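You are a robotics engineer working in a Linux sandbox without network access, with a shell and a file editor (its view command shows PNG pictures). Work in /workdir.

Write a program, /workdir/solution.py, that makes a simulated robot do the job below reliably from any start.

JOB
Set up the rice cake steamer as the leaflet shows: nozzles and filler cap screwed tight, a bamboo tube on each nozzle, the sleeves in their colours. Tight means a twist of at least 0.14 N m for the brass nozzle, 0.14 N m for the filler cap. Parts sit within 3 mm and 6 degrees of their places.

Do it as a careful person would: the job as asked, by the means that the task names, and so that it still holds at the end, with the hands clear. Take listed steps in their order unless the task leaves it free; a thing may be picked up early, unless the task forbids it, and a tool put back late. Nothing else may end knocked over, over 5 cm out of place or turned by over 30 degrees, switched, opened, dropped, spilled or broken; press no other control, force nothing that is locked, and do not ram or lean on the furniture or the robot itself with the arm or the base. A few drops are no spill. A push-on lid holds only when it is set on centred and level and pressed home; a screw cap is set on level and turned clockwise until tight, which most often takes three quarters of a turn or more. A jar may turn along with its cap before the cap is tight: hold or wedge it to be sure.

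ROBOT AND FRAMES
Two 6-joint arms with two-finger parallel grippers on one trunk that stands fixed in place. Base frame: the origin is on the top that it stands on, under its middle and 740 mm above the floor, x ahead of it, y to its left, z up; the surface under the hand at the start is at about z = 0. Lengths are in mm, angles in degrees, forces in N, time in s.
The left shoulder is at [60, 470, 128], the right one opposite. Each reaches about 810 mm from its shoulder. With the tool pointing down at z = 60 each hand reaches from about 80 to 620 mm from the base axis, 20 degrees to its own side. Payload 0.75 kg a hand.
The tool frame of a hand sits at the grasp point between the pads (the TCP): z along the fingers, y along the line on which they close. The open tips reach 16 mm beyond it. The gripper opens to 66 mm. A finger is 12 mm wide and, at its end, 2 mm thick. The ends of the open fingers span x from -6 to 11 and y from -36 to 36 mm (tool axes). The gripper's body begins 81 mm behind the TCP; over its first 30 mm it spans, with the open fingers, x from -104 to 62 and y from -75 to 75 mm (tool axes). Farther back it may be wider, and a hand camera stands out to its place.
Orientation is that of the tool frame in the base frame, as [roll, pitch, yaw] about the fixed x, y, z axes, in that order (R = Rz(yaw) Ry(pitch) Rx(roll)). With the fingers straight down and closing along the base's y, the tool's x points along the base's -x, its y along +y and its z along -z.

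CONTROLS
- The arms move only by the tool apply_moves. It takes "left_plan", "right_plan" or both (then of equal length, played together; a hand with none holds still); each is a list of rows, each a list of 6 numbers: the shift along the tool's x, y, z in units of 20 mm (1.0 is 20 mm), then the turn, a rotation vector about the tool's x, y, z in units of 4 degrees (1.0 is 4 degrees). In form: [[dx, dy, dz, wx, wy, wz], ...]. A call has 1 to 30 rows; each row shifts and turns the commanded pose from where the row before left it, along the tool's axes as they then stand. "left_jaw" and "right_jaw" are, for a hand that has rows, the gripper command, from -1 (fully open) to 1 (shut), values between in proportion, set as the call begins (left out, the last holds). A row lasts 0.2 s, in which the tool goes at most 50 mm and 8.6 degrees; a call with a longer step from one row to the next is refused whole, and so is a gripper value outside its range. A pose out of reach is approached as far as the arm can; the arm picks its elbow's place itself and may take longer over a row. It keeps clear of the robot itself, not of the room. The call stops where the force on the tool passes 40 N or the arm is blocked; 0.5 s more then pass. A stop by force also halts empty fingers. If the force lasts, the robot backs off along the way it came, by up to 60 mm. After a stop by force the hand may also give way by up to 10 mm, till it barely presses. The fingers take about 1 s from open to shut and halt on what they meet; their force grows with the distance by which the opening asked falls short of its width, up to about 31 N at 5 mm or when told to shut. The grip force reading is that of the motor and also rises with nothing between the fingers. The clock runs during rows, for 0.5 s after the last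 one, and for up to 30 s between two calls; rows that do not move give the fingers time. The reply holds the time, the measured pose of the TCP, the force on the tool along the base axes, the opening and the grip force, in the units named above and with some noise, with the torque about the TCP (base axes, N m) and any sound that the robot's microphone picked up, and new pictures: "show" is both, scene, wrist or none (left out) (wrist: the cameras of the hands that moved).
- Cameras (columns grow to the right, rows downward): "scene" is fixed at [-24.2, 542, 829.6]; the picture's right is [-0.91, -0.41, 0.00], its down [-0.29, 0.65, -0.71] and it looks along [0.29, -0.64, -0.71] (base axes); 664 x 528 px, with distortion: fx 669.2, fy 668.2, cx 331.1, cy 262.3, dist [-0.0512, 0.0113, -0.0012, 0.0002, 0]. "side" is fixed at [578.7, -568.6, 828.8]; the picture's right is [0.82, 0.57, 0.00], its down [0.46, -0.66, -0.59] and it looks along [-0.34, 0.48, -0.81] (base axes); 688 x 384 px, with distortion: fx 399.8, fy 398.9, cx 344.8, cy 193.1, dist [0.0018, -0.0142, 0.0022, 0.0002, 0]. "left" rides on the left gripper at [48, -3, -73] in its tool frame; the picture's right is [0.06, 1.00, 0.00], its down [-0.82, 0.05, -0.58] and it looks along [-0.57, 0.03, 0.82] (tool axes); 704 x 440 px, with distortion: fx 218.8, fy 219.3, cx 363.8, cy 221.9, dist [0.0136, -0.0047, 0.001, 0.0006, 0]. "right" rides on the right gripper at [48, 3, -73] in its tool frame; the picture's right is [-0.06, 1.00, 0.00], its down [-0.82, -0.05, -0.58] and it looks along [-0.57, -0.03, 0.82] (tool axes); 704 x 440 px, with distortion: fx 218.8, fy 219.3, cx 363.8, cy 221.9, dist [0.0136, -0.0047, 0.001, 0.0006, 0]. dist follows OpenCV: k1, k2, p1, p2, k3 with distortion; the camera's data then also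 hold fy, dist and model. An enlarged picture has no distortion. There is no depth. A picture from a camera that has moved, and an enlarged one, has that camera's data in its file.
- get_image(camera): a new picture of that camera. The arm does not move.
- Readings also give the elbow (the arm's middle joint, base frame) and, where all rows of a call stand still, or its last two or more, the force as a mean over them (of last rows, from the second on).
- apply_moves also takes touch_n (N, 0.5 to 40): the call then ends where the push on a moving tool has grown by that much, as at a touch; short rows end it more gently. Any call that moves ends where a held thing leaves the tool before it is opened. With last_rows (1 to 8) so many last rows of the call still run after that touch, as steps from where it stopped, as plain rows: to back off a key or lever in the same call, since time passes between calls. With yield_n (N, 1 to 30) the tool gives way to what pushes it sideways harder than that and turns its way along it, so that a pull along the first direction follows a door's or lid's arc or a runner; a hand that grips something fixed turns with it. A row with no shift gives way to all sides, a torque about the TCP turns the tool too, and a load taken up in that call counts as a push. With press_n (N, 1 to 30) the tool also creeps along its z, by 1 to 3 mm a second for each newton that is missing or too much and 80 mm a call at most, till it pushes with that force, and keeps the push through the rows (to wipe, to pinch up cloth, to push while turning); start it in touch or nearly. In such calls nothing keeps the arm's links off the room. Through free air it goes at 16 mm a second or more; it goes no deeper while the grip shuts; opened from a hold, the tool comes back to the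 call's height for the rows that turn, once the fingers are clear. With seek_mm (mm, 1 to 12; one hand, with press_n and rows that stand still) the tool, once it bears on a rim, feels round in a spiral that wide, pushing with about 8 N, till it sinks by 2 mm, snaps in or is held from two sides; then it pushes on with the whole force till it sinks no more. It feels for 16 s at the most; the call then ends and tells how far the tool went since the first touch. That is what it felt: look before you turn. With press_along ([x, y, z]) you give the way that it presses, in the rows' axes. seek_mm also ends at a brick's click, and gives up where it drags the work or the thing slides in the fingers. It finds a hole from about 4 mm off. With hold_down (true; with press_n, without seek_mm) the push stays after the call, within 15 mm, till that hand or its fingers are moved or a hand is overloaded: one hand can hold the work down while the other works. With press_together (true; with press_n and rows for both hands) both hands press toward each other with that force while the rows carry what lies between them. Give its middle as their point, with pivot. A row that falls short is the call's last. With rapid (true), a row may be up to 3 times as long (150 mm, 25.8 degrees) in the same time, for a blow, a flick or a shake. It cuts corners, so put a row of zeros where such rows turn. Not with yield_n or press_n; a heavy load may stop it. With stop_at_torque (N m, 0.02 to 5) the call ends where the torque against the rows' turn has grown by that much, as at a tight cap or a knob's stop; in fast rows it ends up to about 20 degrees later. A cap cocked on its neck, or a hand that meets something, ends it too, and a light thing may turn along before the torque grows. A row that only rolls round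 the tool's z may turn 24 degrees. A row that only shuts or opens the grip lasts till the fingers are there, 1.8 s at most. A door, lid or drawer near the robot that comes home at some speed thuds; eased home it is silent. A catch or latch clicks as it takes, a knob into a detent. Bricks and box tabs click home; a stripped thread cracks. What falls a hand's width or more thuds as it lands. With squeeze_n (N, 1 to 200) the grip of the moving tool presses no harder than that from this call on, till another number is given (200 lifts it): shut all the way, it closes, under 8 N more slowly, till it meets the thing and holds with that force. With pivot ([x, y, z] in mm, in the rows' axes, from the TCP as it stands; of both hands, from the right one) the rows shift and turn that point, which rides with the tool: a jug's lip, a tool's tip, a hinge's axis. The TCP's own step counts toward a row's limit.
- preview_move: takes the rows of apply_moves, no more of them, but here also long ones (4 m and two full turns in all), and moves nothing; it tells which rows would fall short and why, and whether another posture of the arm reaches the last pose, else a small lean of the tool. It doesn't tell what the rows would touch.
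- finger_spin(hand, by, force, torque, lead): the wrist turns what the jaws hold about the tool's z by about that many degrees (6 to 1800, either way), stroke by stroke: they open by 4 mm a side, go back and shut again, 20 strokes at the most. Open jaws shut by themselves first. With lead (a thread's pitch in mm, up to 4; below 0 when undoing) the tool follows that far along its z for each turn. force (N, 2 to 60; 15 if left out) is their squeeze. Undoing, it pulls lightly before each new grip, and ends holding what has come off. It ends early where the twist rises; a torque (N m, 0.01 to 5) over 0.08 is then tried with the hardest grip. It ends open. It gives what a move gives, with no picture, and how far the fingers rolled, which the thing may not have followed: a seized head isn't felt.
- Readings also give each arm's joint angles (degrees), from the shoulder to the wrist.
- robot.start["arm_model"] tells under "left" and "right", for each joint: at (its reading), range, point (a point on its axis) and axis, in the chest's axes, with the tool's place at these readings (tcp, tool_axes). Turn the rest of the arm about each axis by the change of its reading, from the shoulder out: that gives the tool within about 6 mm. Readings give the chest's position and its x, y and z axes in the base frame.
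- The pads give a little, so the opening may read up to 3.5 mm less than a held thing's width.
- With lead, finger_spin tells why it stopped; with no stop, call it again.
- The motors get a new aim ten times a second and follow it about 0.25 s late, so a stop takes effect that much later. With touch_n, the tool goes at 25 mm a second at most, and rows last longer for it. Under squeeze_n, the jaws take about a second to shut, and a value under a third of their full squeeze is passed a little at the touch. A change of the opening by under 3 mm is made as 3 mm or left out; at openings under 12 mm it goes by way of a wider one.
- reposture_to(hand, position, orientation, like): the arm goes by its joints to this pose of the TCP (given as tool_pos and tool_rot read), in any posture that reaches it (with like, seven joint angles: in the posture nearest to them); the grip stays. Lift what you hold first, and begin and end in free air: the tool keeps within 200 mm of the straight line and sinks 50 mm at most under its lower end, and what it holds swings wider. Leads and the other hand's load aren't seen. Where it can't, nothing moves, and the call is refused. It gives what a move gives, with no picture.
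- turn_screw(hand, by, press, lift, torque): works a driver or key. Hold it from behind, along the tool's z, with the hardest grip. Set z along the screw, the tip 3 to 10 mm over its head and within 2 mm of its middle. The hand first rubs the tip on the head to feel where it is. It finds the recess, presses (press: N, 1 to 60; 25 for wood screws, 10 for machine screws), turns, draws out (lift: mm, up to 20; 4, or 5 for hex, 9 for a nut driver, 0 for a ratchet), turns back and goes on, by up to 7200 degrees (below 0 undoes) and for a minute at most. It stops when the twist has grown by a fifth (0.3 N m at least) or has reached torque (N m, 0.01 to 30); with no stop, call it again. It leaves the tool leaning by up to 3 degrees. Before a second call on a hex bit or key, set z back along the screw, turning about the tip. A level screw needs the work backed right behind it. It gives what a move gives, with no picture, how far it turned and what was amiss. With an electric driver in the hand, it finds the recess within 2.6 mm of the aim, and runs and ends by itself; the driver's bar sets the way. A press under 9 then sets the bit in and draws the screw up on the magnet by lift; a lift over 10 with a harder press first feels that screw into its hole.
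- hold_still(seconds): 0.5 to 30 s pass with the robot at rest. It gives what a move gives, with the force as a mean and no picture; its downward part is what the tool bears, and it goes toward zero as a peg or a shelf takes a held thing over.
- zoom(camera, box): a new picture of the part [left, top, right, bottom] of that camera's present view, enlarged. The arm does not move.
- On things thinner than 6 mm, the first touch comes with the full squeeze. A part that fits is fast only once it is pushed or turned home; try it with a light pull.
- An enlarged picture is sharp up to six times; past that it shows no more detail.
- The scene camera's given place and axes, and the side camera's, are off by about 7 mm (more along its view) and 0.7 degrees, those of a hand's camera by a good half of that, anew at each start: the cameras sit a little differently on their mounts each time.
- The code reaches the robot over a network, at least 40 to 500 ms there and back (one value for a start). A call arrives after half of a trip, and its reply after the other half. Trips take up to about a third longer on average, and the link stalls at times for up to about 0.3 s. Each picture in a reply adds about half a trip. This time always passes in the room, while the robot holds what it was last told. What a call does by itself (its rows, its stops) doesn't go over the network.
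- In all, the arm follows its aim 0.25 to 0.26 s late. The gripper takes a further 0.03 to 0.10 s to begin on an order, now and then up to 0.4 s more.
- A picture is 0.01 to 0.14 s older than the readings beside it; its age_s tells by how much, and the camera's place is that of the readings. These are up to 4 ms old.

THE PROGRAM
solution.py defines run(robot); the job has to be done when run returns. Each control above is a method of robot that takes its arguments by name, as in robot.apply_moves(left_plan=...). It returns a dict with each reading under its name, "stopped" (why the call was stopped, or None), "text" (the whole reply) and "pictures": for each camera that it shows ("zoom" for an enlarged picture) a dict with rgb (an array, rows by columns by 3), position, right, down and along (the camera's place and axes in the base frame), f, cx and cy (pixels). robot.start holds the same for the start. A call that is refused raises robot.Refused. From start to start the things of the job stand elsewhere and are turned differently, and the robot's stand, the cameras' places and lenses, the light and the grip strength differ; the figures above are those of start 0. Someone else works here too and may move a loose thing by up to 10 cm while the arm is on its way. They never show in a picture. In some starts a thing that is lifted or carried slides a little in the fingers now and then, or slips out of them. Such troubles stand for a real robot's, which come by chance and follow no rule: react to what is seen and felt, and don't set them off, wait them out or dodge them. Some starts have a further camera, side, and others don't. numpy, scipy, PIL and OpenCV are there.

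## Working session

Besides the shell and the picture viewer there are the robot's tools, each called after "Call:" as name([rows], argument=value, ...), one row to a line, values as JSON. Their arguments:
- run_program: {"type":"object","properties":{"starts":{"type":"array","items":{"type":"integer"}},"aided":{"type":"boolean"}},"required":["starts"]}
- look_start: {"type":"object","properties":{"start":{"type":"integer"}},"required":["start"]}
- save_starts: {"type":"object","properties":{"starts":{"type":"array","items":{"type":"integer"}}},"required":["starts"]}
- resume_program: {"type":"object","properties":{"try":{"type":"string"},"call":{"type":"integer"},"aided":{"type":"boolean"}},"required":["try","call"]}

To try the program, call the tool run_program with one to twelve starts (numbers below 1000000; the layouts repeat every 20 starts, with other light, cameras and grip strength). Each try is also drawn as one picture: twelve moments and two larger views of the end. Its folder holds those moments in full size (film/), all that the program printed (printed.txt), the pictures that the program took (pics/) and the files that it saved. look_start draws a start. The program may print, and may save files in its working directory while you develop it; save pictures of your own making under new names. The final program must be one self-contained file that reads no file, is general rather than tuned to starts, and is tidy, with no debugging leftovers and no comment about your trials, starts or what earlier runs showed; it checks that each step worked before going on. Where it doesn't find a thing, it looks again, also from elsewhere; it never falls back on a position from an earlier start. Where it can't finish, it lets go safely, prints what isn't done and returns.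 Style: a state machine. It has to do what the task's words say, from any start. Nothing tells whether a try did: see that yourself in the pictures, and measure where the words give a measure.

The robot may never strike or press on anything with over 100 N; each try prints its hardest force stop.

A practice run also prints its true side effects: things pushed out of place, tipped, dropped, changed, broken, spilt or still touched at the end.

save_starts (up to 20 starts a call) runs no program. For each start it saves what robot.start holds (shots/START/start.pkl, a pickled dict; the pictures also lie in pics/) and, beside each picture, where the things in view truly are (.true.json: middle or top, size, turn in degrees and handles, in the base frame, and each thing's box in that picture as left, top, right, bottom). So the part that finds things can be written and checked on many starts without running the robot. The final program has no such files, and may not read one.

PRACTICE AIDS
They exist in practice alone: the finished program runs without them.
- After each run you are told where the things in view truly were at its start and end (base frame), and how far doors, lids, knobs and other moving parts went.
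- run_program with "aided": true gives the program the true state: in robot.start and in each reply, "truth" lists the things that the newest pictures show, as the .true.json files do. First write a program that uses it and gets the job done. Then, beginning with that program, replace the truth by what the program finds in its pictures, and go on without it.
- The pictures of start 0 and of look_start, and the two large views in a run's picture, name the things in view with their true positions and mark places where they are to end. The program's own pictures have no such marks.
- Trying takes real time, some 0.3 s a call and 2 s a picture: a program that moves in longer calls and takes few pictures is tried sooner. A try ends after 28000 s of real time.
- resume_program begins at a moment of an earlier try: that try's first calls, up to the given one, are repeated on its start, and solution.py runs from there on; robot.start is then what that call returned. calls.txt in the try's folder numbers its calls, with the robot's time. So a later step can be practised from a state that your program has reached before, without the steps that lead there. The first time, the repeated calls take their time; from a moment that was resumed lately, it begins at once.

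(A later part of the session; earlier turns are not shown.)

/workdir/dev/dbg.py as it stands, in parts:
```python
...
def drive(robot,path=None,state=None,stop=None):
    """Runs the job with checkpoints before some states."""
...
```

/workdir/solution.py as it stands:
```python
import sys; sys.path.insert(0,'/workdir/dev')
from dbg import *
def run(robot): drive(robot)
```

Call:
run_program(starts=[204,207,216,221], aided=true)

```text
start 204: the program ran to its end; ended at 556 s after 359 calls; force stops 0; side effects: bumbong tube1 is still touched; picture: runs/019_start204/film.png
truly, at the start (base frame, mm): steamer boiler middle [199.0, -7.0, 45.0], turned 10.0 degrees; bamboo tube middle [94.0, -315.0, 55.0], turned -42.0 degrees; red rattan sleeve middle [273.0, -197.0, 24.0], turned -94.0 degrees; bamboo tube middle [267.0, -277.0, 59.0], turned -94.0 degrees; yellow rattan sleeve middle [362.0, -204.0, 24.0], turned -94.0 degrees; bamboo tube middle [357.0, -283.0, 59.0], turned -94.0 degrees; green rattan sleeve middle [85.0, -230.0, 20.0], turned -14.0 degrees; brass nozzle middle [156.0, 232.0, 22.0], turned -100.0 degrees; brass nozzle middle [218.0, 296.0, 22.0], turned -100.0 degrees; brass nozzle middle [264.0, 212.0, 22.0], turned -100.0 degrees; filler cap middle [322.0, 278.0, 14.0], turned -100.0 degrees; bamboo tray middle [270.0, -237.0, 9.0], turned -94.0 degrees; rice cake steamer leaflet middle [539.0, 38.0, 133.0], turned -89.0 degrees; nozzle tray middle [232.0, 258.0, 7.0], turned -100.0 degrees
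truly, at the end (base frame, mm): steamer boiler middle [195.0, 9.0, 45.0], turned 10.0 degrees; bamboo tube middle [94.0, -315.0, 55.0], turned -42.0 degrees; red rattan sleeve middle [273.0, -197.0, 24.0], turned -94.0 degrees; bamboo tube middle [187.0, 60.0, 169.0], turned -72.0 degrees; yellow rattan sleeve middle [362.0, -204.0, 24.0], turned -94.0 degrees; bamboo tube middle [357.0, -283.0, 59.0], turned -94.0 degrees; green rattan sleeve middle [85.0, -230.0, 20.0], turned -14.0 degrees; brass nozzle middle [243.0, 31.0, 96.0], turned 45.0 degrees; brass nozzle middle [186.0, 60.0, 96.0], turned 75.0 degrees; brass nozzle middle [144.0, 14.0, 96.0], turned 18.0 degrees; filler cap middle [204.0, -38.0, 88.0], turned 115.0 degrees; nozzle tray middle [232.0, 259.0, 7.0], turned -100.0 degrees; bamboo tray middle [270.0, -237.0, 9.0], turned -94.0 degrees; rice cake steamer leaflet middle [539.0, 38.0, 133.0], turned -89.0 degrees
Setback: the tube did not go on
left [('tube', 1), ('tube', 2), ('tube', 0), ('sleeve', 1), ('sleeve', 2), ('sleeve', 0)] # 359

start 207: the program ran to its end; ended at 513 s after 363 calls; force stops 0; side effects: none; picture: runs/019_start207/film.png
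truly, at the start (base frame, mm): steamer boiler middle [382.0, -54.0, 45.0], turned -87.0 degrees; bamboo tube middle [296.0, -293.0, 59.0], turned 175.0 degrees; red rattan sleeve middle [358.0, -257.0, 24.0], turned -89.0 degrees; bamboo tube middle [359.0, -337.0, 59.0], turned -89.0 degrees; yellow rattan sleeve middle [448.0, -256.0, 24.0], turned -89.0 degrees; bamboo tube middle [449.0, -336.0, 59.0], turned -89.0 degrees; green rattan sleeve middle [182.0, -331.0, 20.0], turned -130.0 degrees; brass nozzle middle [263.0, 171.0, 22.0], turned -98.0 degrees; brass nozzle middle [322.0, 239.0, 22.0], turned -98.0 degrees; brass nozzle middle [372.0, 156.0, 22.0], turned -98.0 degrees; filler cap middle [427.0, 224.0, 14.0], turned -98.0 degrees; nozzle tray middle [338.0, 201.0, 7.0], turned -98.0 degrees; bamboo tray middle [358.0, -297.0, 9.0], turned -89.0 degrees; rice cake steamer leaflet middle [630.0, -6.0, 133.0], turned -87.0 degrees
truly, at the end (base frame, mm): steamer boiler middle [383.0, -61.0, 45.0], turned -92.0 degrees; bamboo tube middle [296.0, -293.0, 59.0], turned 175.0 degrees; red rattan sleeve middle [358.0, -257.0, 24.0], turned -89.0 degrees; bamboo tube middle [359.0, -337.0, 59.0], turned -89.0 degrees; yellow rattan sleeve middle [448.0, -256.0, 24.0], turned -89.0 degrees; bamboo tube middle [449.0, -336.0, 59.0], turned -89.0 degrees; green rattan sleeve middle [182.0, -331.0, 20.0], turned -130.0 degrees; brass nozzle middle [435.0, -63.0, 96.0], turned -1.0 degrees; brass nozzle middle [323.0, 239.0, 22.0], turned -98.0 degrees; brass nozzle middle [394.0, -112.0, 96.0], turned 104.0 degrees; filler cap middle [335.0, -59.0, 88.0], turned 51.0 degrees; rice cake steamer leaflet middle [630.0, -6.0, 133.0], turned -87.0 degrees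; bamboo tray middle [358.0, -297.0, 9.0], turned -89.0 degrees; nozzle tray middle [338.0, 201.0, 7.0], turned -98.0 degrees
Setback: the nozzle can't be brought to its place
left [('nozzle', 0), ('tube', 0), ('tube', 1), ('tube', 2), ('sleeve', 0), ('sleeve', 1), ('sleeve', 2)] # 363

start 216: the program ran to its end; ended at 325 s after 223 calls; force stops 0; side effects: none; picture: runs/019_start216/film.png
truly, at the start (base frame, mm): steamer boiler middle [258.0, -13.0, 45.0], turned -174.0 degrees; bamboo tube middle [-57.0, -195.0, 55.0], turned -155.0 degrees; red rattan sleeve middle [253.0, -208.0, 24.0], turned -88.0 degrees; bamboo tube middle [256.0, -288.0, 59.0], turned -88.0 degrees; yellow rattan sleeve middle [343.0, -205.0, 24.0], turned -88.0 degrees; bamboo tube middle [346.0, -285.0, 59.0], turned -88.0 degrees; green rattan sleeve middle [170.0, -286.0, 24.0], turned 0.0 degrees; brass nozzle middle [163.0, 200.0, 22.0], turned -103.0 degrees; brass nozzle middle [228.0, 262.0, 22.0], turned -103.0 degrees; brass nozzle middle [270.0, 175.0, 22.0], turned -103.0 degrees; filler cap middle [331.0, 238.0, 14.0], turned -103.0 degrees; bamboo tray middle [255.0, -248.0, 9.0], turned -88.0 degrees; rice cake steamer leaflet middle [539.0, -48.0, 133.0], turned -92.0 degrees; nozzle tray middle [240.0, 223.0, 7.0], turned -103.0 degrees
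truly, at the end (base frame, mm): steamer boiler middle [257.0, -17.0, 45.0], turned -177.0 degrees; bamboo tube middle [-57.0, -195.0, 55.0], turned -155.0 degrees; red rattan sleeve middle [253.0, -208.0, 24.0], turned -88.0 degrees; bamboo tube middle [256.0, -288.0, 59.0], turned -88.0 degrees; yellow rattan sleeve middle [343.0, -205.0, 24.0], turned -88.0 degrees; bamboo tube middle [346.0, -285.0, 59.0], turned -88.0 degrees; green rattan sleeve middle [170.0, -286.0, 24.0], turned 0.0 degrees; brass nozzle middle [260.0, -69.0, 96.0], turned 49.0 degrees; brass nozzle middle [145.0, 210.0, 22.0], turned -103.0 degrees; brass nozzle middle [270.0, 175.0, 22.0], turned -103.0 degrees; filler cap middle [255.0, 31.0, 88.0], turned 25.0 degrees; nozzle tray middle [240.0, 223.0, 7.0], turned -103.0 degrees; bamboo tray middle [255.0, -248.0, 9.0], turned -88.0 degrees; rice cake steamer leaflet middle [539.0, -48.0, 133.0], turned -92.0 degrees
Setback: the nozzle is not where it was
left [('nozzle', 0), ('nozzle', 2), ('tube', 0), ('tube', 2), ('tube', 1), ('sleeve', 0), ('sleeve', 2), ('sleeve', 1)] # 223

start 221: the program ran to its end; ended at 663 s after 485 calls; force stops 0; side effects: none; picture: runs/019_start221/film.png
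truly, at the start (base frame, mm): steamer boiler middle [305.0, -51.0, 45.0], turned -91.0 degrees; bamboo tube middle [142.0, -340.0, 55.0], turned 44.0 degrees; red rattan sleeve middle [320.0, -261.0, 24.0], turned -87.0 degrees; bamboo tube middle [325.0, -340.0, 59.0], turned -87.0 degrees; yellow rattan sleeve middle [410.0, -255.0, 24.0], turned -87.0 degrees; bamboo tube middle [414.0, -335.0, 59.0], turned -87.0 degrees; green rattan sleeve middle [132.0, -236.0, 20.0], turned 54.0 degrees; brass nozzle middle [223.0, 180.0, 22.0], turned -103.0 degrees; brass nozzle middle [288.0, 242.0, 22.0], turned -103.0 degrees; brass nozzle middle [330.0, 156.0, 22.0], turned -103.0 degrees; filler cap middle [390.0, 219.0, 14.0], turned -103.0 degrees; nozzle tray middle [300.0, 204.0, 7.0], turned -103.0 degrees; bamboo tray middle [322.0, -300.0, 9.0], turned -87.0 degrees; rice cake steamer leaflet middle [580.0, -55.0, 133.0], turned -90.0 degrees
truly, at the end (base frame, mm): steamer boiler middle [307.0, -50.0, 45.0], turned -94.0 degrees; bamboo tube middle [142.0, -340.0, 55.0], turned 44.0 degrees; red rattan sleeve middle [317.0, -261.0, 24.0], turned -87.0 degrees; bamboo tube middle [324.0, -1.0, 148.0], turned -61.0 degrees; yellow rattan sleeve middle [407.0, -256.0, 24.0], turned -87.0 degrees; bamboo tube middle [360.0, -53.0, 149.0], turned -32.0 degrees; green rattan sleeve middle [132.0, -236.0, 20.0], turned 54.0 degrees; brass nozzle middle [316.0, -101.0, 96.0], turned 59.0 degrees; brass nozzle middle [359.0, -54.0, 96.0], turned -49.0 degrees; brass nozzle middle [324.0, -1.0, 96.0], turned 45.0 degrees; filler cap middle [259.0, -46.0, 88.0], turned -48.0 degrees; rice cake steamer leaflet middle [580.0, -55.0, 133.0], turned -90.0 degrees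; bamboo tray middle [319.0, -301.0, 9.0], turned -87.0 degrees; soy sauce cruet middle [350.0, 730.0, 171.0], turned -90.0 degrees; nozzle tray middle [300.0, 204.0, 7.0], turned -103.0 degrees; polvoron press leaflet middle [363.0, 830.0, 443.0], turned -90.0 degrees
Setback: the tube is not home
left [('tube', 1), ('tube', 2), ('sleeve', 0), ('sleeve', 1), ('sleeve', 2)] # 485
```

```bash
cd /workdir
L=runs/019_start221/log.txt; grep -n 'MOVE\|SETBACK' $L; n=$(grep -n 'MOVE the tube' $L | head -1 | cut -d: -f1); tail -n +$((n-22)) $L | cut -c1-140 | grep -v KEPT | head -150
```

```text
243:MOVE the cap 3 left cost 0.6 3.4 lean 0
383:MOVE the nozzle 2 right cost 2.0 1.8 lean 0
531:MOVE the nozzle 1 right cost 2.4 1.8 lean 0
642:MOVE the nozzle 0 left cost 1.0 3.5 lean 0
760:MOVE the tube 0 right cost 0.3 0.4 lean 16
836:MOVE the tube 1 right cost 0.3 1.4 lean 16
889: SETBACK the tube is not home #485 t663
  fit #398 0.40 n95 rot [ 0.8  0.2 -0. ] d [ 0.2 -0.5  0.2] at [322.6  -0.1  84.4] tilt 1.0 | brass nozzle [ 1. -1. -7.] tilt 0
  fit #398 0.39 n95 rot [ 0.4 -0.7 -0. ] d [-0.3 -0.2 -2. ] at [322.6  -0.1  85.2] tilt 0.9 | brass nozzle [ 2. -1. -7.] tilt 0
> choose #398 t568
> fetch #398 t568
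 > approach #398 t568 right tube
  travel l [247.9 404.9 314. ] F[ 4. -2.  4.] tw0.06 o65.6 [-20. -27.  98.   0. 109.  -0.]
  travel r [ 328.2 -338.9  166.5] F[1. 0. 4.] tw0.02 o44.6 [ 25. -22. 124.   1.  62.  -2.]
  > sight #400 t575 right tube
   fit #401 0.91 n104 rot [-0.   0.2 -0. ] d [ 0.7 -0.1  0.2] at [ 326.  -339.5    4.7] tilt 0.2 | bamboo tube [-1. -1. -1.] tilt 0
  glide r [ 327.9 -340.4  129.5] F[2. 0. 4.] tw0.01 o44.6 miss [ 2.  -0.9  0.8] rot [-0.1 -0.1  0. ] 
  > sight #402 t578 right tube
   fit #403 0.87 n149 rot [-0.   0.1 -0. ] d [ 0.2 -0.1  0.6] at [ 326.  -339.7    5.3] tilt 0.1 | bamboo tube [-1. -0. -1.] tilt 0
  glide r [ 325.2 -338.9   58.1] F[1. 0. 4.] tw0.07 o44.6 miss [-0.7  0.7  0.8] rot [-0.2 -0.2  0.1] 
  glide r [ 326.1 -339.2   50.1] F[1. 1. 5.] tw0.08 o44.6 miss [ 0.1  0.5 -0.2] rot [ 0.3 -0.  -0.1] 
  > grasp #405 t582 right tube
   jaws 0 r [ 325.8 -340.    48.7] F[3. 2. 3.] tw0.02 o29.7
 > lift #406 t583 right
  glide r [ 324.6 -340.3   51.3] F[-0.  1. -7.] tw0.07 o29.7 miss [-1.4 -0.4 -1.4] rot [-0.1  0.3  0. ] 
  glide r [ 323.9 -340.3   55.9] F[ 1.  1. -8.] tw0.05 o29.7 miss [-2.3 -0.3 -2.8] rot [0.  0.6 0.2] 
  glide r [ 324.9 -340.2   63.8] F[ 2. -0. -7.] tw-0.06 o29.7 miss [-1.3 -0.3 -2.8] rot [-0.1  0.5 -0.2] 
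MOVE the tube 0 right cost 0.3 0.4 lean 16
> set_on #410 t588
 > hover #410 t588 right
  travel r [320.9  -3.3 209.2] F[ -8. -14.  -8.] tw0.00 o29.7 [61. 26. 56. -1. 82.  8.]
  > sight_held #411 t591 right
   fit #412 0.87 n48 rot [ 0.3 -0.1  0. ] d [-1.  -1.6  1. ] at [321.5  -3.5 166.8] tilt 0.6 | bamboo tube [ 2. -1. -2.] tilt 1
  > sight_boiler #412 t591 right
   fit #413 0.87 n151 rot [-0.  -0.   0.1] d [-0.5  0.4 -0.4] at [305.3 -49.1  -0.4] tilt 0.0 | steamer boil [ 2. -1.  7.] tilt 0
 > sight_seat #413 t591 right
  fit #414 0.78 n260 rot [-0.  0. -0.] d [ 0.   0.2 -0.1] at [322.    0.5  77.3] tilt 0.0 | brass nozzle [ 2. -2.  0.] tilt 0
 > enter #414 t591 right
  glide r [324.1   2.6 173.8] F[1. 2. 4.] tw0.04 o29.7 miss [1.8 1.3 2.4] rot [ 0.2 -0.3 -0.3] 
  > sight_held #415 t593 right
   fit #416 0.90 n48 rot [-0.2  0.1 -0. ] d [ 0.2  0.2 -0. ] at [324.5   2.2 131.2] tilt 0.2 | bamboo tube [ 3. -0. -1.] tilt 0
  glide r [322.1   1.7 161.3] F[ 6. 10.  4.] tw0.02 o29.7 miss [-0.8  0.1 -3.1] rot [-0.2  0.4  0.1] 
  glide r [322.4   0.9 158.8] F[ 7. 12.  3.] tw-0.02 o29.7 miss [-0.3 -0.9 -0.6] rot [-0.4  0.2  0. ] 
  glide r [322.5   1.4 156.8] F[ 7. 13.  3.] tw-0.07 o29.7 miss [-0.2 -0.2 -2.6] rot [-0.3  0.2  0.1] 
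  glide r [324.3   1.5 157.6] F[ 7. 12.  1.] tw-0.03 o29.7 miss [ 1.9 -0.1 -1.8] rot [-0.1 -0.2 -0.3] 
  glide r [323.1   1.6 159.2] F[ 8. 14.  1.] tw0.01 o29.7 miss [ 0.7  0.3 -0.2] rot [ 0.1 -0.2 -0.1] 
  glide r [322.4   1.1 159.5] F[-4. -8. -5.] tw0.05 o29.7 miss [-0.1 -0.5  0.1] rot [-0.1 -0.   0.2] 
  glide r [322.7   1.2 153.7] F[ 7. 12.  7.] tw0.01 o29.6 miss [ 0.2 -0.2  1.3] rot [ 0.1 -0.1  0.2] 
  glide r [322.8   1.4 153.7] F[5. 8. 7.] tw0.04 o29.6 miss [ 0.2 -0.1  1.3] rot [ 0.2 -0.1  0.3] f3
> fasten #424 t601
 > push #424 t601 right tube
  glide r [322.8   1.4 153.7] F[ 0. -1.  1.] tw0.05 o29.6 miss [ 0.2 -0.1  0. ] rot [ 0.2 -0.1  0.3] f6
  glide r [322.8   1.2 153.7] F[ 0. -0.  4.] tw-0.03 o29.6 miss [ 0.4 -0.3 -0. ] rot [ 0.1 -0.1  0.3] f9
  glide r [322.6   1.1 153.6] F[ 0. -0.  8.] tw0.06 o29.6 miss [ 0.3 -0.5 -0.1] rot [ 0.1 -0.1  0.3] f12
  glide r [322.1   0.8 151.1] F[-1. -4.  6.] tw0.03 o29.6 miss [-0.1 -1.1 -2.5] rot [-0.3  0.1  0.1] f15
  glide r [322.    0.9 147.4] F[-2. -5.  9.] tw0.02 o29.6 miss [-0.5 -1.4 -3.7] rot [-0.7  0.4  0.1] f16
  glide r [321.8   0.4 141.7] F[ 6. 11. 12.] tw-0.03 o29.6 miss [-1.  -2.2 -5.7] rot [-0.6  0.3  0.1] f17
  glide r [322.1   0.9 137.3] F[-5. -9. 11.] tw0.01 o29.6 miss [-1.2 -2.3 -4.4] rot [-0.7  0.5  0.1] f18
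  glide r [322.    0.7 137.1] F[ 3.  6. 20.] tw-0.02 o29.6 miss [-1.6 -2.8 -0.2] rot [-0.2  0.2  0.2] f19
  glide r [322.1   0.5 135.9] F[-6. -9. 16.] tw0.03 o29.7 miss [-1.8 -3.5 -1.2] rot [-0.3  0.2  0.1] f22
  glide r [322.    0.6 135.5] F[-5. -9. 22.] tw0.05 o29.6 miss [-2.1 -3.9 -0.4] rot [-0.4  0.4  0.3] f25
  glide r [322.1   0.7 135.4] F[ -4. -10.  27.] tw-0.01 o29.6 miss [-2.3 -4.4 -0.1] rot [-0.6  0.3  0.2] f28
  glide r [322.1   0.7 135.5] F[ -5. -11.  29.] tw0.07 o29.6 miss [-2.6 -4.8  0.1] rot [-0.7  0.4  0.2] f30
  glide r [322.1   0.8 135.5] F[ -9. -18.  26.] tw0.02 o29.6 miss [-2.9 -5.1 -0. ] rot [-0.7  0.4  0.2] f30
  > release #437 t612 right
   jaws 45.0 r [321.2   2.3 135.6] F[ 6. 12.  1.] tw0.06 o44.6
 > withdraw #439 t613 right tube
  glide r [320.2   0.7 142.9] F[ 0.  1. -7.] tw0.04 o44.6 miss [-1.  -1.6 -0.7] rot [-0.2  0.1 -0. ] 
  glide r [320.9   2.1 224.9] F[ -8. -14.  -8.] tw-0.02 o44.6 miss [-0.2 -0.2  7.8] rot [ 0.7 -0.4 -0.2] 
> check #441 t617
 > inspect #441 t617 right tube
  travel r [292.3 -44.5 264. ] F[ -5. -10.  -8.] tw0.04 o65.6 [ 62.  27.  42.  -2. 107.  24.]
  > sight_boiler #442 t618 right
   fit #443 0.88 n257 rot [-0.  -0.1 -0. ] d [ 0.1 -0.3  0.1] at [305.5 -49.4   0.1] tilt 0.1 | steamer boil [ 2. -1.  6.] tilt 0
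  fit #443 0.84 n77 rot [ 0.3  0.6 -0. ] d [ 1.  -0.5 -0.2] at [321.9   0.2  93.4] tilt 0.6 | bamboo tube [ 2. -1. -0.] tilt 1
  fit #443 0.84 n77 rot [0.4 0.5 0. ] d [ 0.7 -0.8 -2.5] at [321.8   0.1  94. ] tilt 0.5 | bamboo tube [ 2. -1. -1.] tilt 1
  fit #443 0.48 n76 rot [0.4 0.5 0. ] d [ 0.9 -0.6 -0. ] at [322.    0.3  99.5] tilt 0.5 | bamboo tube [ 2. -1. -6.] tilt 1
  fit #443 0.48 n76 rot [0.6 0.  0. ] d [ 0.1 -1.1 -0.5] at [322.1   0.2 102. ] tilt 0.6 | bamboo tube [ 2. -1. -9.] tilt 1
  fit #443 0.48 n80 rot [0.8 0.3 0. ] d [ 0.4 -1.3 -1. ] at [321.8   0.4 104.5] tilt 0.8 | bamboo tube [  2.  -1. -12.] tilt 1
  fit #443 0.41 n82 rot [ 0.2  0.7 -0. ] d [ 1.3 -0.4 -0.1] at [321.9   0.1 108.4] tilt 0.7 | bamboo tube [  1.  -1. -15.] tilt 1
  fit #443 0.42 n81 rot [-0.1  1.1 -0. ] d [1.9 0.2 1.1] at [321.8   0.1 112.6] tilt 1.0 | bamboo tube [  1.  -1. -20.] tilt 1
  fit #443 0.44 n83 rot [ 0.2  0.5 -0. ] d [ 1.2 -0.5 -0.3] at [322.2   0.1 114.2] tilt 0.5 | bamboo tube [  1.  -1. -21.] tilt 1
> choose #443 t618
> fetch #443 t618
 > approach #443 t618 right tube
  travel r [ 418.3 -333.1  157.8] F[9. 3. 3.] tw0.03 o44.6 [ 19.  -5. 108.   3.  62.  -9.]
  > sight #444 t622 right tube
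   fit #445 0.78 n108 rot [-0.1  0.  -0. ] d [-0.8 -0.3  1. ] at [ 415.4 -333.5    4. ] tilt 0.1 | bamboo tube [-2. -2.  0.] tilt 0
  glide r [ 414.5 -333.2  130.7] F[ 2. -1.  4.] tw-0.05 o44.6 miss [-0.9  0.3  2.7] rot [ 0.  -0.5 -0.1] 
  glide r [ 414.9 -332.6  127.4] F[-7. -3. -2.] tw0.00 o44.6 miss [-0.6  0.9 -0.6] rot [-0.1 -0.1 -0.1] 
  > sight #447 t625 right tube
   fit #448 0.84 n152 rot [-0.   0.1 -0. ] d [-0.2 -0.1  1.2] at [ 415.  -333.7    5.2] tilt 0.1 | bamboo tube [-2. -1. -1.] tilt 0
  glide r [ 416.2 -332.8   58.8] F[2. 1. 5.] tw0.08 o44.6 miss [1.2 0.9 1.6] rot [-0.  -0.2  0.1] 
  glide r [ 414.3 -333.4   49.8] F[2. 0. 4.] tw0.10 o44.6 miss [-0.7  0.3 -0.4] rot [-0.  -0.2  0.2] 
  > grasp #450 t629 right tube
   jaws 0 r [ 414.7 -333.7   49.1] F[-5. -2.  5.] tw-0.05 o29.7
 > lift #451 t630 right
  glide r [ 413.6 -333.6   49.4] F[-0.  0. -7.] tw0.10 o29.7 miss [-1.3  0.1 -3.7] rot [0.  0.4 0.3] 
  glide r [ 413.1 -333.9   53.7] F[ 2. -1. -8.] tw-0.06 o29.7 miss [-2.3 -0.1 -5.4] rot [-0.   0.9  0.3] 
  glide r [ 412.5 -333.7   61.3] F[ 1.  1. -8.] tw-0.08 o29.7 miss [-2.9  0.1 -5.8] rot [0.  1.  0.4] 
MOVE the tube 1 right cost 0.3 1.4 lean 16
> set_on #455 t636
 > hover #455 t636 right
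  travel r [357.4 -53.9 210.2] F[-10. -12.  -7.] tw-0.00 o29.7 [ 50.  22.  63.   9.  83. -33.]
  > sight_held #456 t639 right
   fit #457 0.83 n49 rot [ 0.3 -0.   0. ] d [-0.2 -1.7  0.3] at [359.4 -54.7 167.2] tilt 1.3 | bamboo tube [ 1. -1. -1.] tilt 1
  > sight_boiler #457 t639 right
   fit #458 0.87 n187 rot [0.  0.  0.1] d [0.  0.1 0.2] at [305.4 -49.1   0.2] tilt 0.0 | steamer boil [ 2. -1.  6.] tilt 0
 > sight_seat #458 t639 right
  fit #459 0.85 n270 rot [-0.  0.  0.] d [-0.3  0.5 -0.3] at [357.2 -52.1  77.6] tilt 0.0 | brass nozzle [ 2. -2.  0.] tilt 0
 > enter #459 t639 right
  glide r [358.9 -50.2 175.1] F[-0.  1.  4.] tw0.02 o29.7 miss [1.9 0.7 2.1] rot [-0.2 -0.4 -0.1] 
  > sight_held #460 t641 right
   fit #461 0.81 n48 rot [-0.2  0.  -0. ] d [0.  0.2 0.1] at [359.6 -51.5 131.8] tilt 0.5 | bamboo tube [ 2. -1. -2.] tilt 1
  glide r [357.6 -51.2 162.1] F[ 8. 10.  2.] tw-0.00 o29.7 miss [ 0.1 -0.5 -3.8] rot [-0.3  0.3  0.1] 
  glide r [357.6 -51.8 156.8] F[10. 12.  2.] tw-0.01 o29.7 miss [ 0.1 -1.  -4.1] rot [-0.2  0.3 -0.1] 
  glide r [357.  -51.3 160.5] F[ 1.  0. -7.] tw0.01 o29.7 miss [-0.5 -0.5 -0.4] rot [-0.2  0.4 -0.1] 
  glide r [357.3 -50.9 160.4] F[11. 14.  3.] tw0.02 o29.7 miss [-0.   0.1 -0.5] rot [0.  0.  0.3] 
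  glide r [357.7 -50.5 156.7] F[6. 6. 5.] tw-0.02 o29.7 miss [0.6 0.6 2.8] rot [ 0.2 -0.2  0.2] 
  glide r [357.  -50.9 154.2] F[6. 6. 6.] tw0.03 o29.6 miss [-0.2  0.1  0.3] rot [ 0.2 -0.2  0.2] f3
> fasten #467 t647
 > push #467 t647 right tube
  glide r [357.  -50.9 154.3] F[2. 4. 4.] tw0.01 o29.6 miss [-0.2  0.1  0.1] rot [ 0.2 -0.2  0.2] f6
  glide r [357.  -51.1 154.3] F[0. 1. 4.] tw0.01 o29.6 miss [-0.4 -0.1 -0. ] rot [ 0.1 -0.2  0.3] f9
  glide r [357.2 -51.  154.2] F[-6. -7.  3.] tw-0.03 o29.6 miss [-0.4 -0.  -0.1] rot [-0.2  0.1  0.3] f12
  glide r [356.8 -51.7 152.4] F[ 6.  8. 11.] tw-0.02 o29.6 miss [-0.8 -0.7 -1.8] rot [-0.2 -0.   0.3] f15
  glide r [356.9 -51.5 148.1] F[-4. -5.  9.] tw0.03 o29.6 miss [-1.  -1.  -4.3] rot [-0.4  0.2  0.2] f18
  glide r [357.5 -51.  145. ] F[ 2.  2. 13.] tw-0.00 o29.6 miss [-0.7 -0.8 -3.1] rot [-0.5  0.3  0.2] f19
  glide r [357.3 -51.5 139.2] F[ 7. 10. 14.] tw0.00 o29.6 miss [-0.8 -1.3 -5.8] rot [-0.5  0.3  0.1] f20
  glide r [357.  -51.8 137.7] F[ 1.  3. 15.] tw-0.01 o29.6 miss [-1.  -2.  -1.5] rot [-0.2  0.1  0.1] f21
  glide r [357.1 -51.8 136.2] F[-2. -4. 19.] tw0.07 o29.7 miss [-1.1 -2.5 -1.5] rot [-0.1  0.2  0.2] f24
  glide r [357.2 -51.7 135.7] F[-11. -15.  21.] tw-0.01 o29.6 miss [-1.1 -2.9 -0.5] rot [-0.3  0.3  0.2] f27
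  glide r [357.3 -51.6 135.6] F[-5. -8. 29.] tw-0.03 o29.6 miss [-1.  -3.3 -0.1] rot [-0.3  0.3  0.2] f30
  glide r [357.3 -51.5 135.6] F[-5. -8. 29.] tw-0.01 o29.6 miss [-1.  -3.6 -0. ] rot [-0.3  0.3  0.2] f30
  > release #479 t657 right
   jaws 45.0 r [355.5 -50.4 133.8] F[ 6.  8. -1.] tw0.03 o44.6
 > withdraw #481 t658 right tube
  glide r [355.5 -50.1 143.6] F[ 1.  1. -6.] tw0.00 o44.6 miss [0.1 0.3 1.8] rot [ 0.1  0.1 -0.2] 
  glide r [354.9 -51.7 220.2] F[-6. -8. -6.] tw0.00 o44.6 miss [-0.6 -1.2  4.1] rot [ 0.4 -0.3  0. ] 
> check #483 t662
 > inspect #483 t662 right tube
  travel r [ 350.2 -115.3  251.6] F[10. 10.  6.] tw0.01 o65.6 [ 43.  10.  72.  17.  86. -53.]
  > sight_boiler #484 t663 right
   fit #485 0.90 n283 rot [-0.1  0.2 -0.3] d [-0.4  0.2 -1.2] at [304.7 -49.1  -1.2] tilt 0.2 | steamer boil [ 2. -1.  8.] tilt 0
  fit #485 0.88 n97 rot [-0.8  1.9  0. ] d [3.4 1.1 1.3] at [356.9 -52.9  93.3] tilt 2.3 | bamboo tube [ 1. -1.  1.] tilt 2
  fit #485 0.88 n97 rot [-0.5  1.9 -0. ] d [ 3.4  0.3 -0.9] at [356.9 -53.1  94.2] tilt 2.2 | bamboo tube [ 1. -0. -0.] tilt 2
  fit #485 0.41 n103 rot [ 0.1  1.1 -0. ] d [ 2.1 -0.2  0.2] at [357.1 -52.5  98.2] tilt 1.3 | bamboo tube [ 2. -0. -4.] tilt 2
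  fit #485 0.41 n104 rot [ 0.7  1.  -0. ] d [ 1.9 -1.3 -1.1] at [357.1 -52.4  99.9] tilt 1.4 | bamboo tube [ 2.  0. -6.] tilt 2
  fit #485 0.43 n107 rot [-0.3  1.1 -0. ] d [ 2.1  0.5 -0.8] at [357.2 -52.6 103.2] tilt 1.3 | bamboo tube [ 2. -1. -9.] tilt 2
  fit #485 0.41 n109 rot [-0.5  1.   0. ] d [2.1 0.9 0.8] at [357.4 -52.6 107.8] tilt 1.3 | bamboo tube [  1.  -1. -14.] tilt 2
  fit #485 0.41 n109 rot [ 0.4  1.2 -0. ] d [ 2.4 -0.8  0.1] at [357.3 -52.5 110.1] tilt 1.4 | bamboo tube [  1.  -0. -16.] tilt 2
  fit #485 0.37 n110 rot [-0.4  1.2  0. ] d [ 2.2  0.7 -0.1] at [357.2 -52.5 112.9] tilt 1.5 | bamboo tube [  2.  -1. -19.] tilt 2
 SETBACK the tube is not home #485 t663
> recover #485 t663
```

```bash
cd /workdir && wc -l src/*.py dev/*.py && cat build.py
```

```text
   138 src/10_geometry.py
   306 src/20_fit.py
    65 src/30_shapes.py
   264 src/40_arm.py
   191 src/50_scene.py
   271 src/60_eyes.py
   192 src/70_hands.py
   195 src/80_job.py
    46 dev/base.py
  1636 dev/core.py
   103 dev/dbg.py
    32 dev/dims.py
    24 dev/dv.py
   143 dev/fit.py
    23 dev/fita.py
    26 dev/fitb.py
    20 dev/kin.py
    23 dev/lag.py
    25 dev/lag2.py
     6 dev/layouts.py
    13 dev/leaf0.py
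    15 dev/leaf1.py
    12 dev/plot.py
    19 dev/shapes.py
     8 dev/sv.py
     6 dev/t1.py
    26 dev/t2.py
    13 dev/t3.py
    23 dev/t4.py
    19 dev/t5.py
    12 dev/t6.py
    24 dev/tune.py
    56 dev/vis.py
   119 dev/xp.py
    57 dev/xp2.py
  4151 total
import glob,sys
open('/workdir/dev/core.py','w').write('\n\n'.join(open(f).read() for f in sorted(glob.glob('/workdir/src/*.py'))))
if 'final' in sys.argv: open('/workdir/solution.py','w').write(open('/workdir/dev/core.py').read())
```

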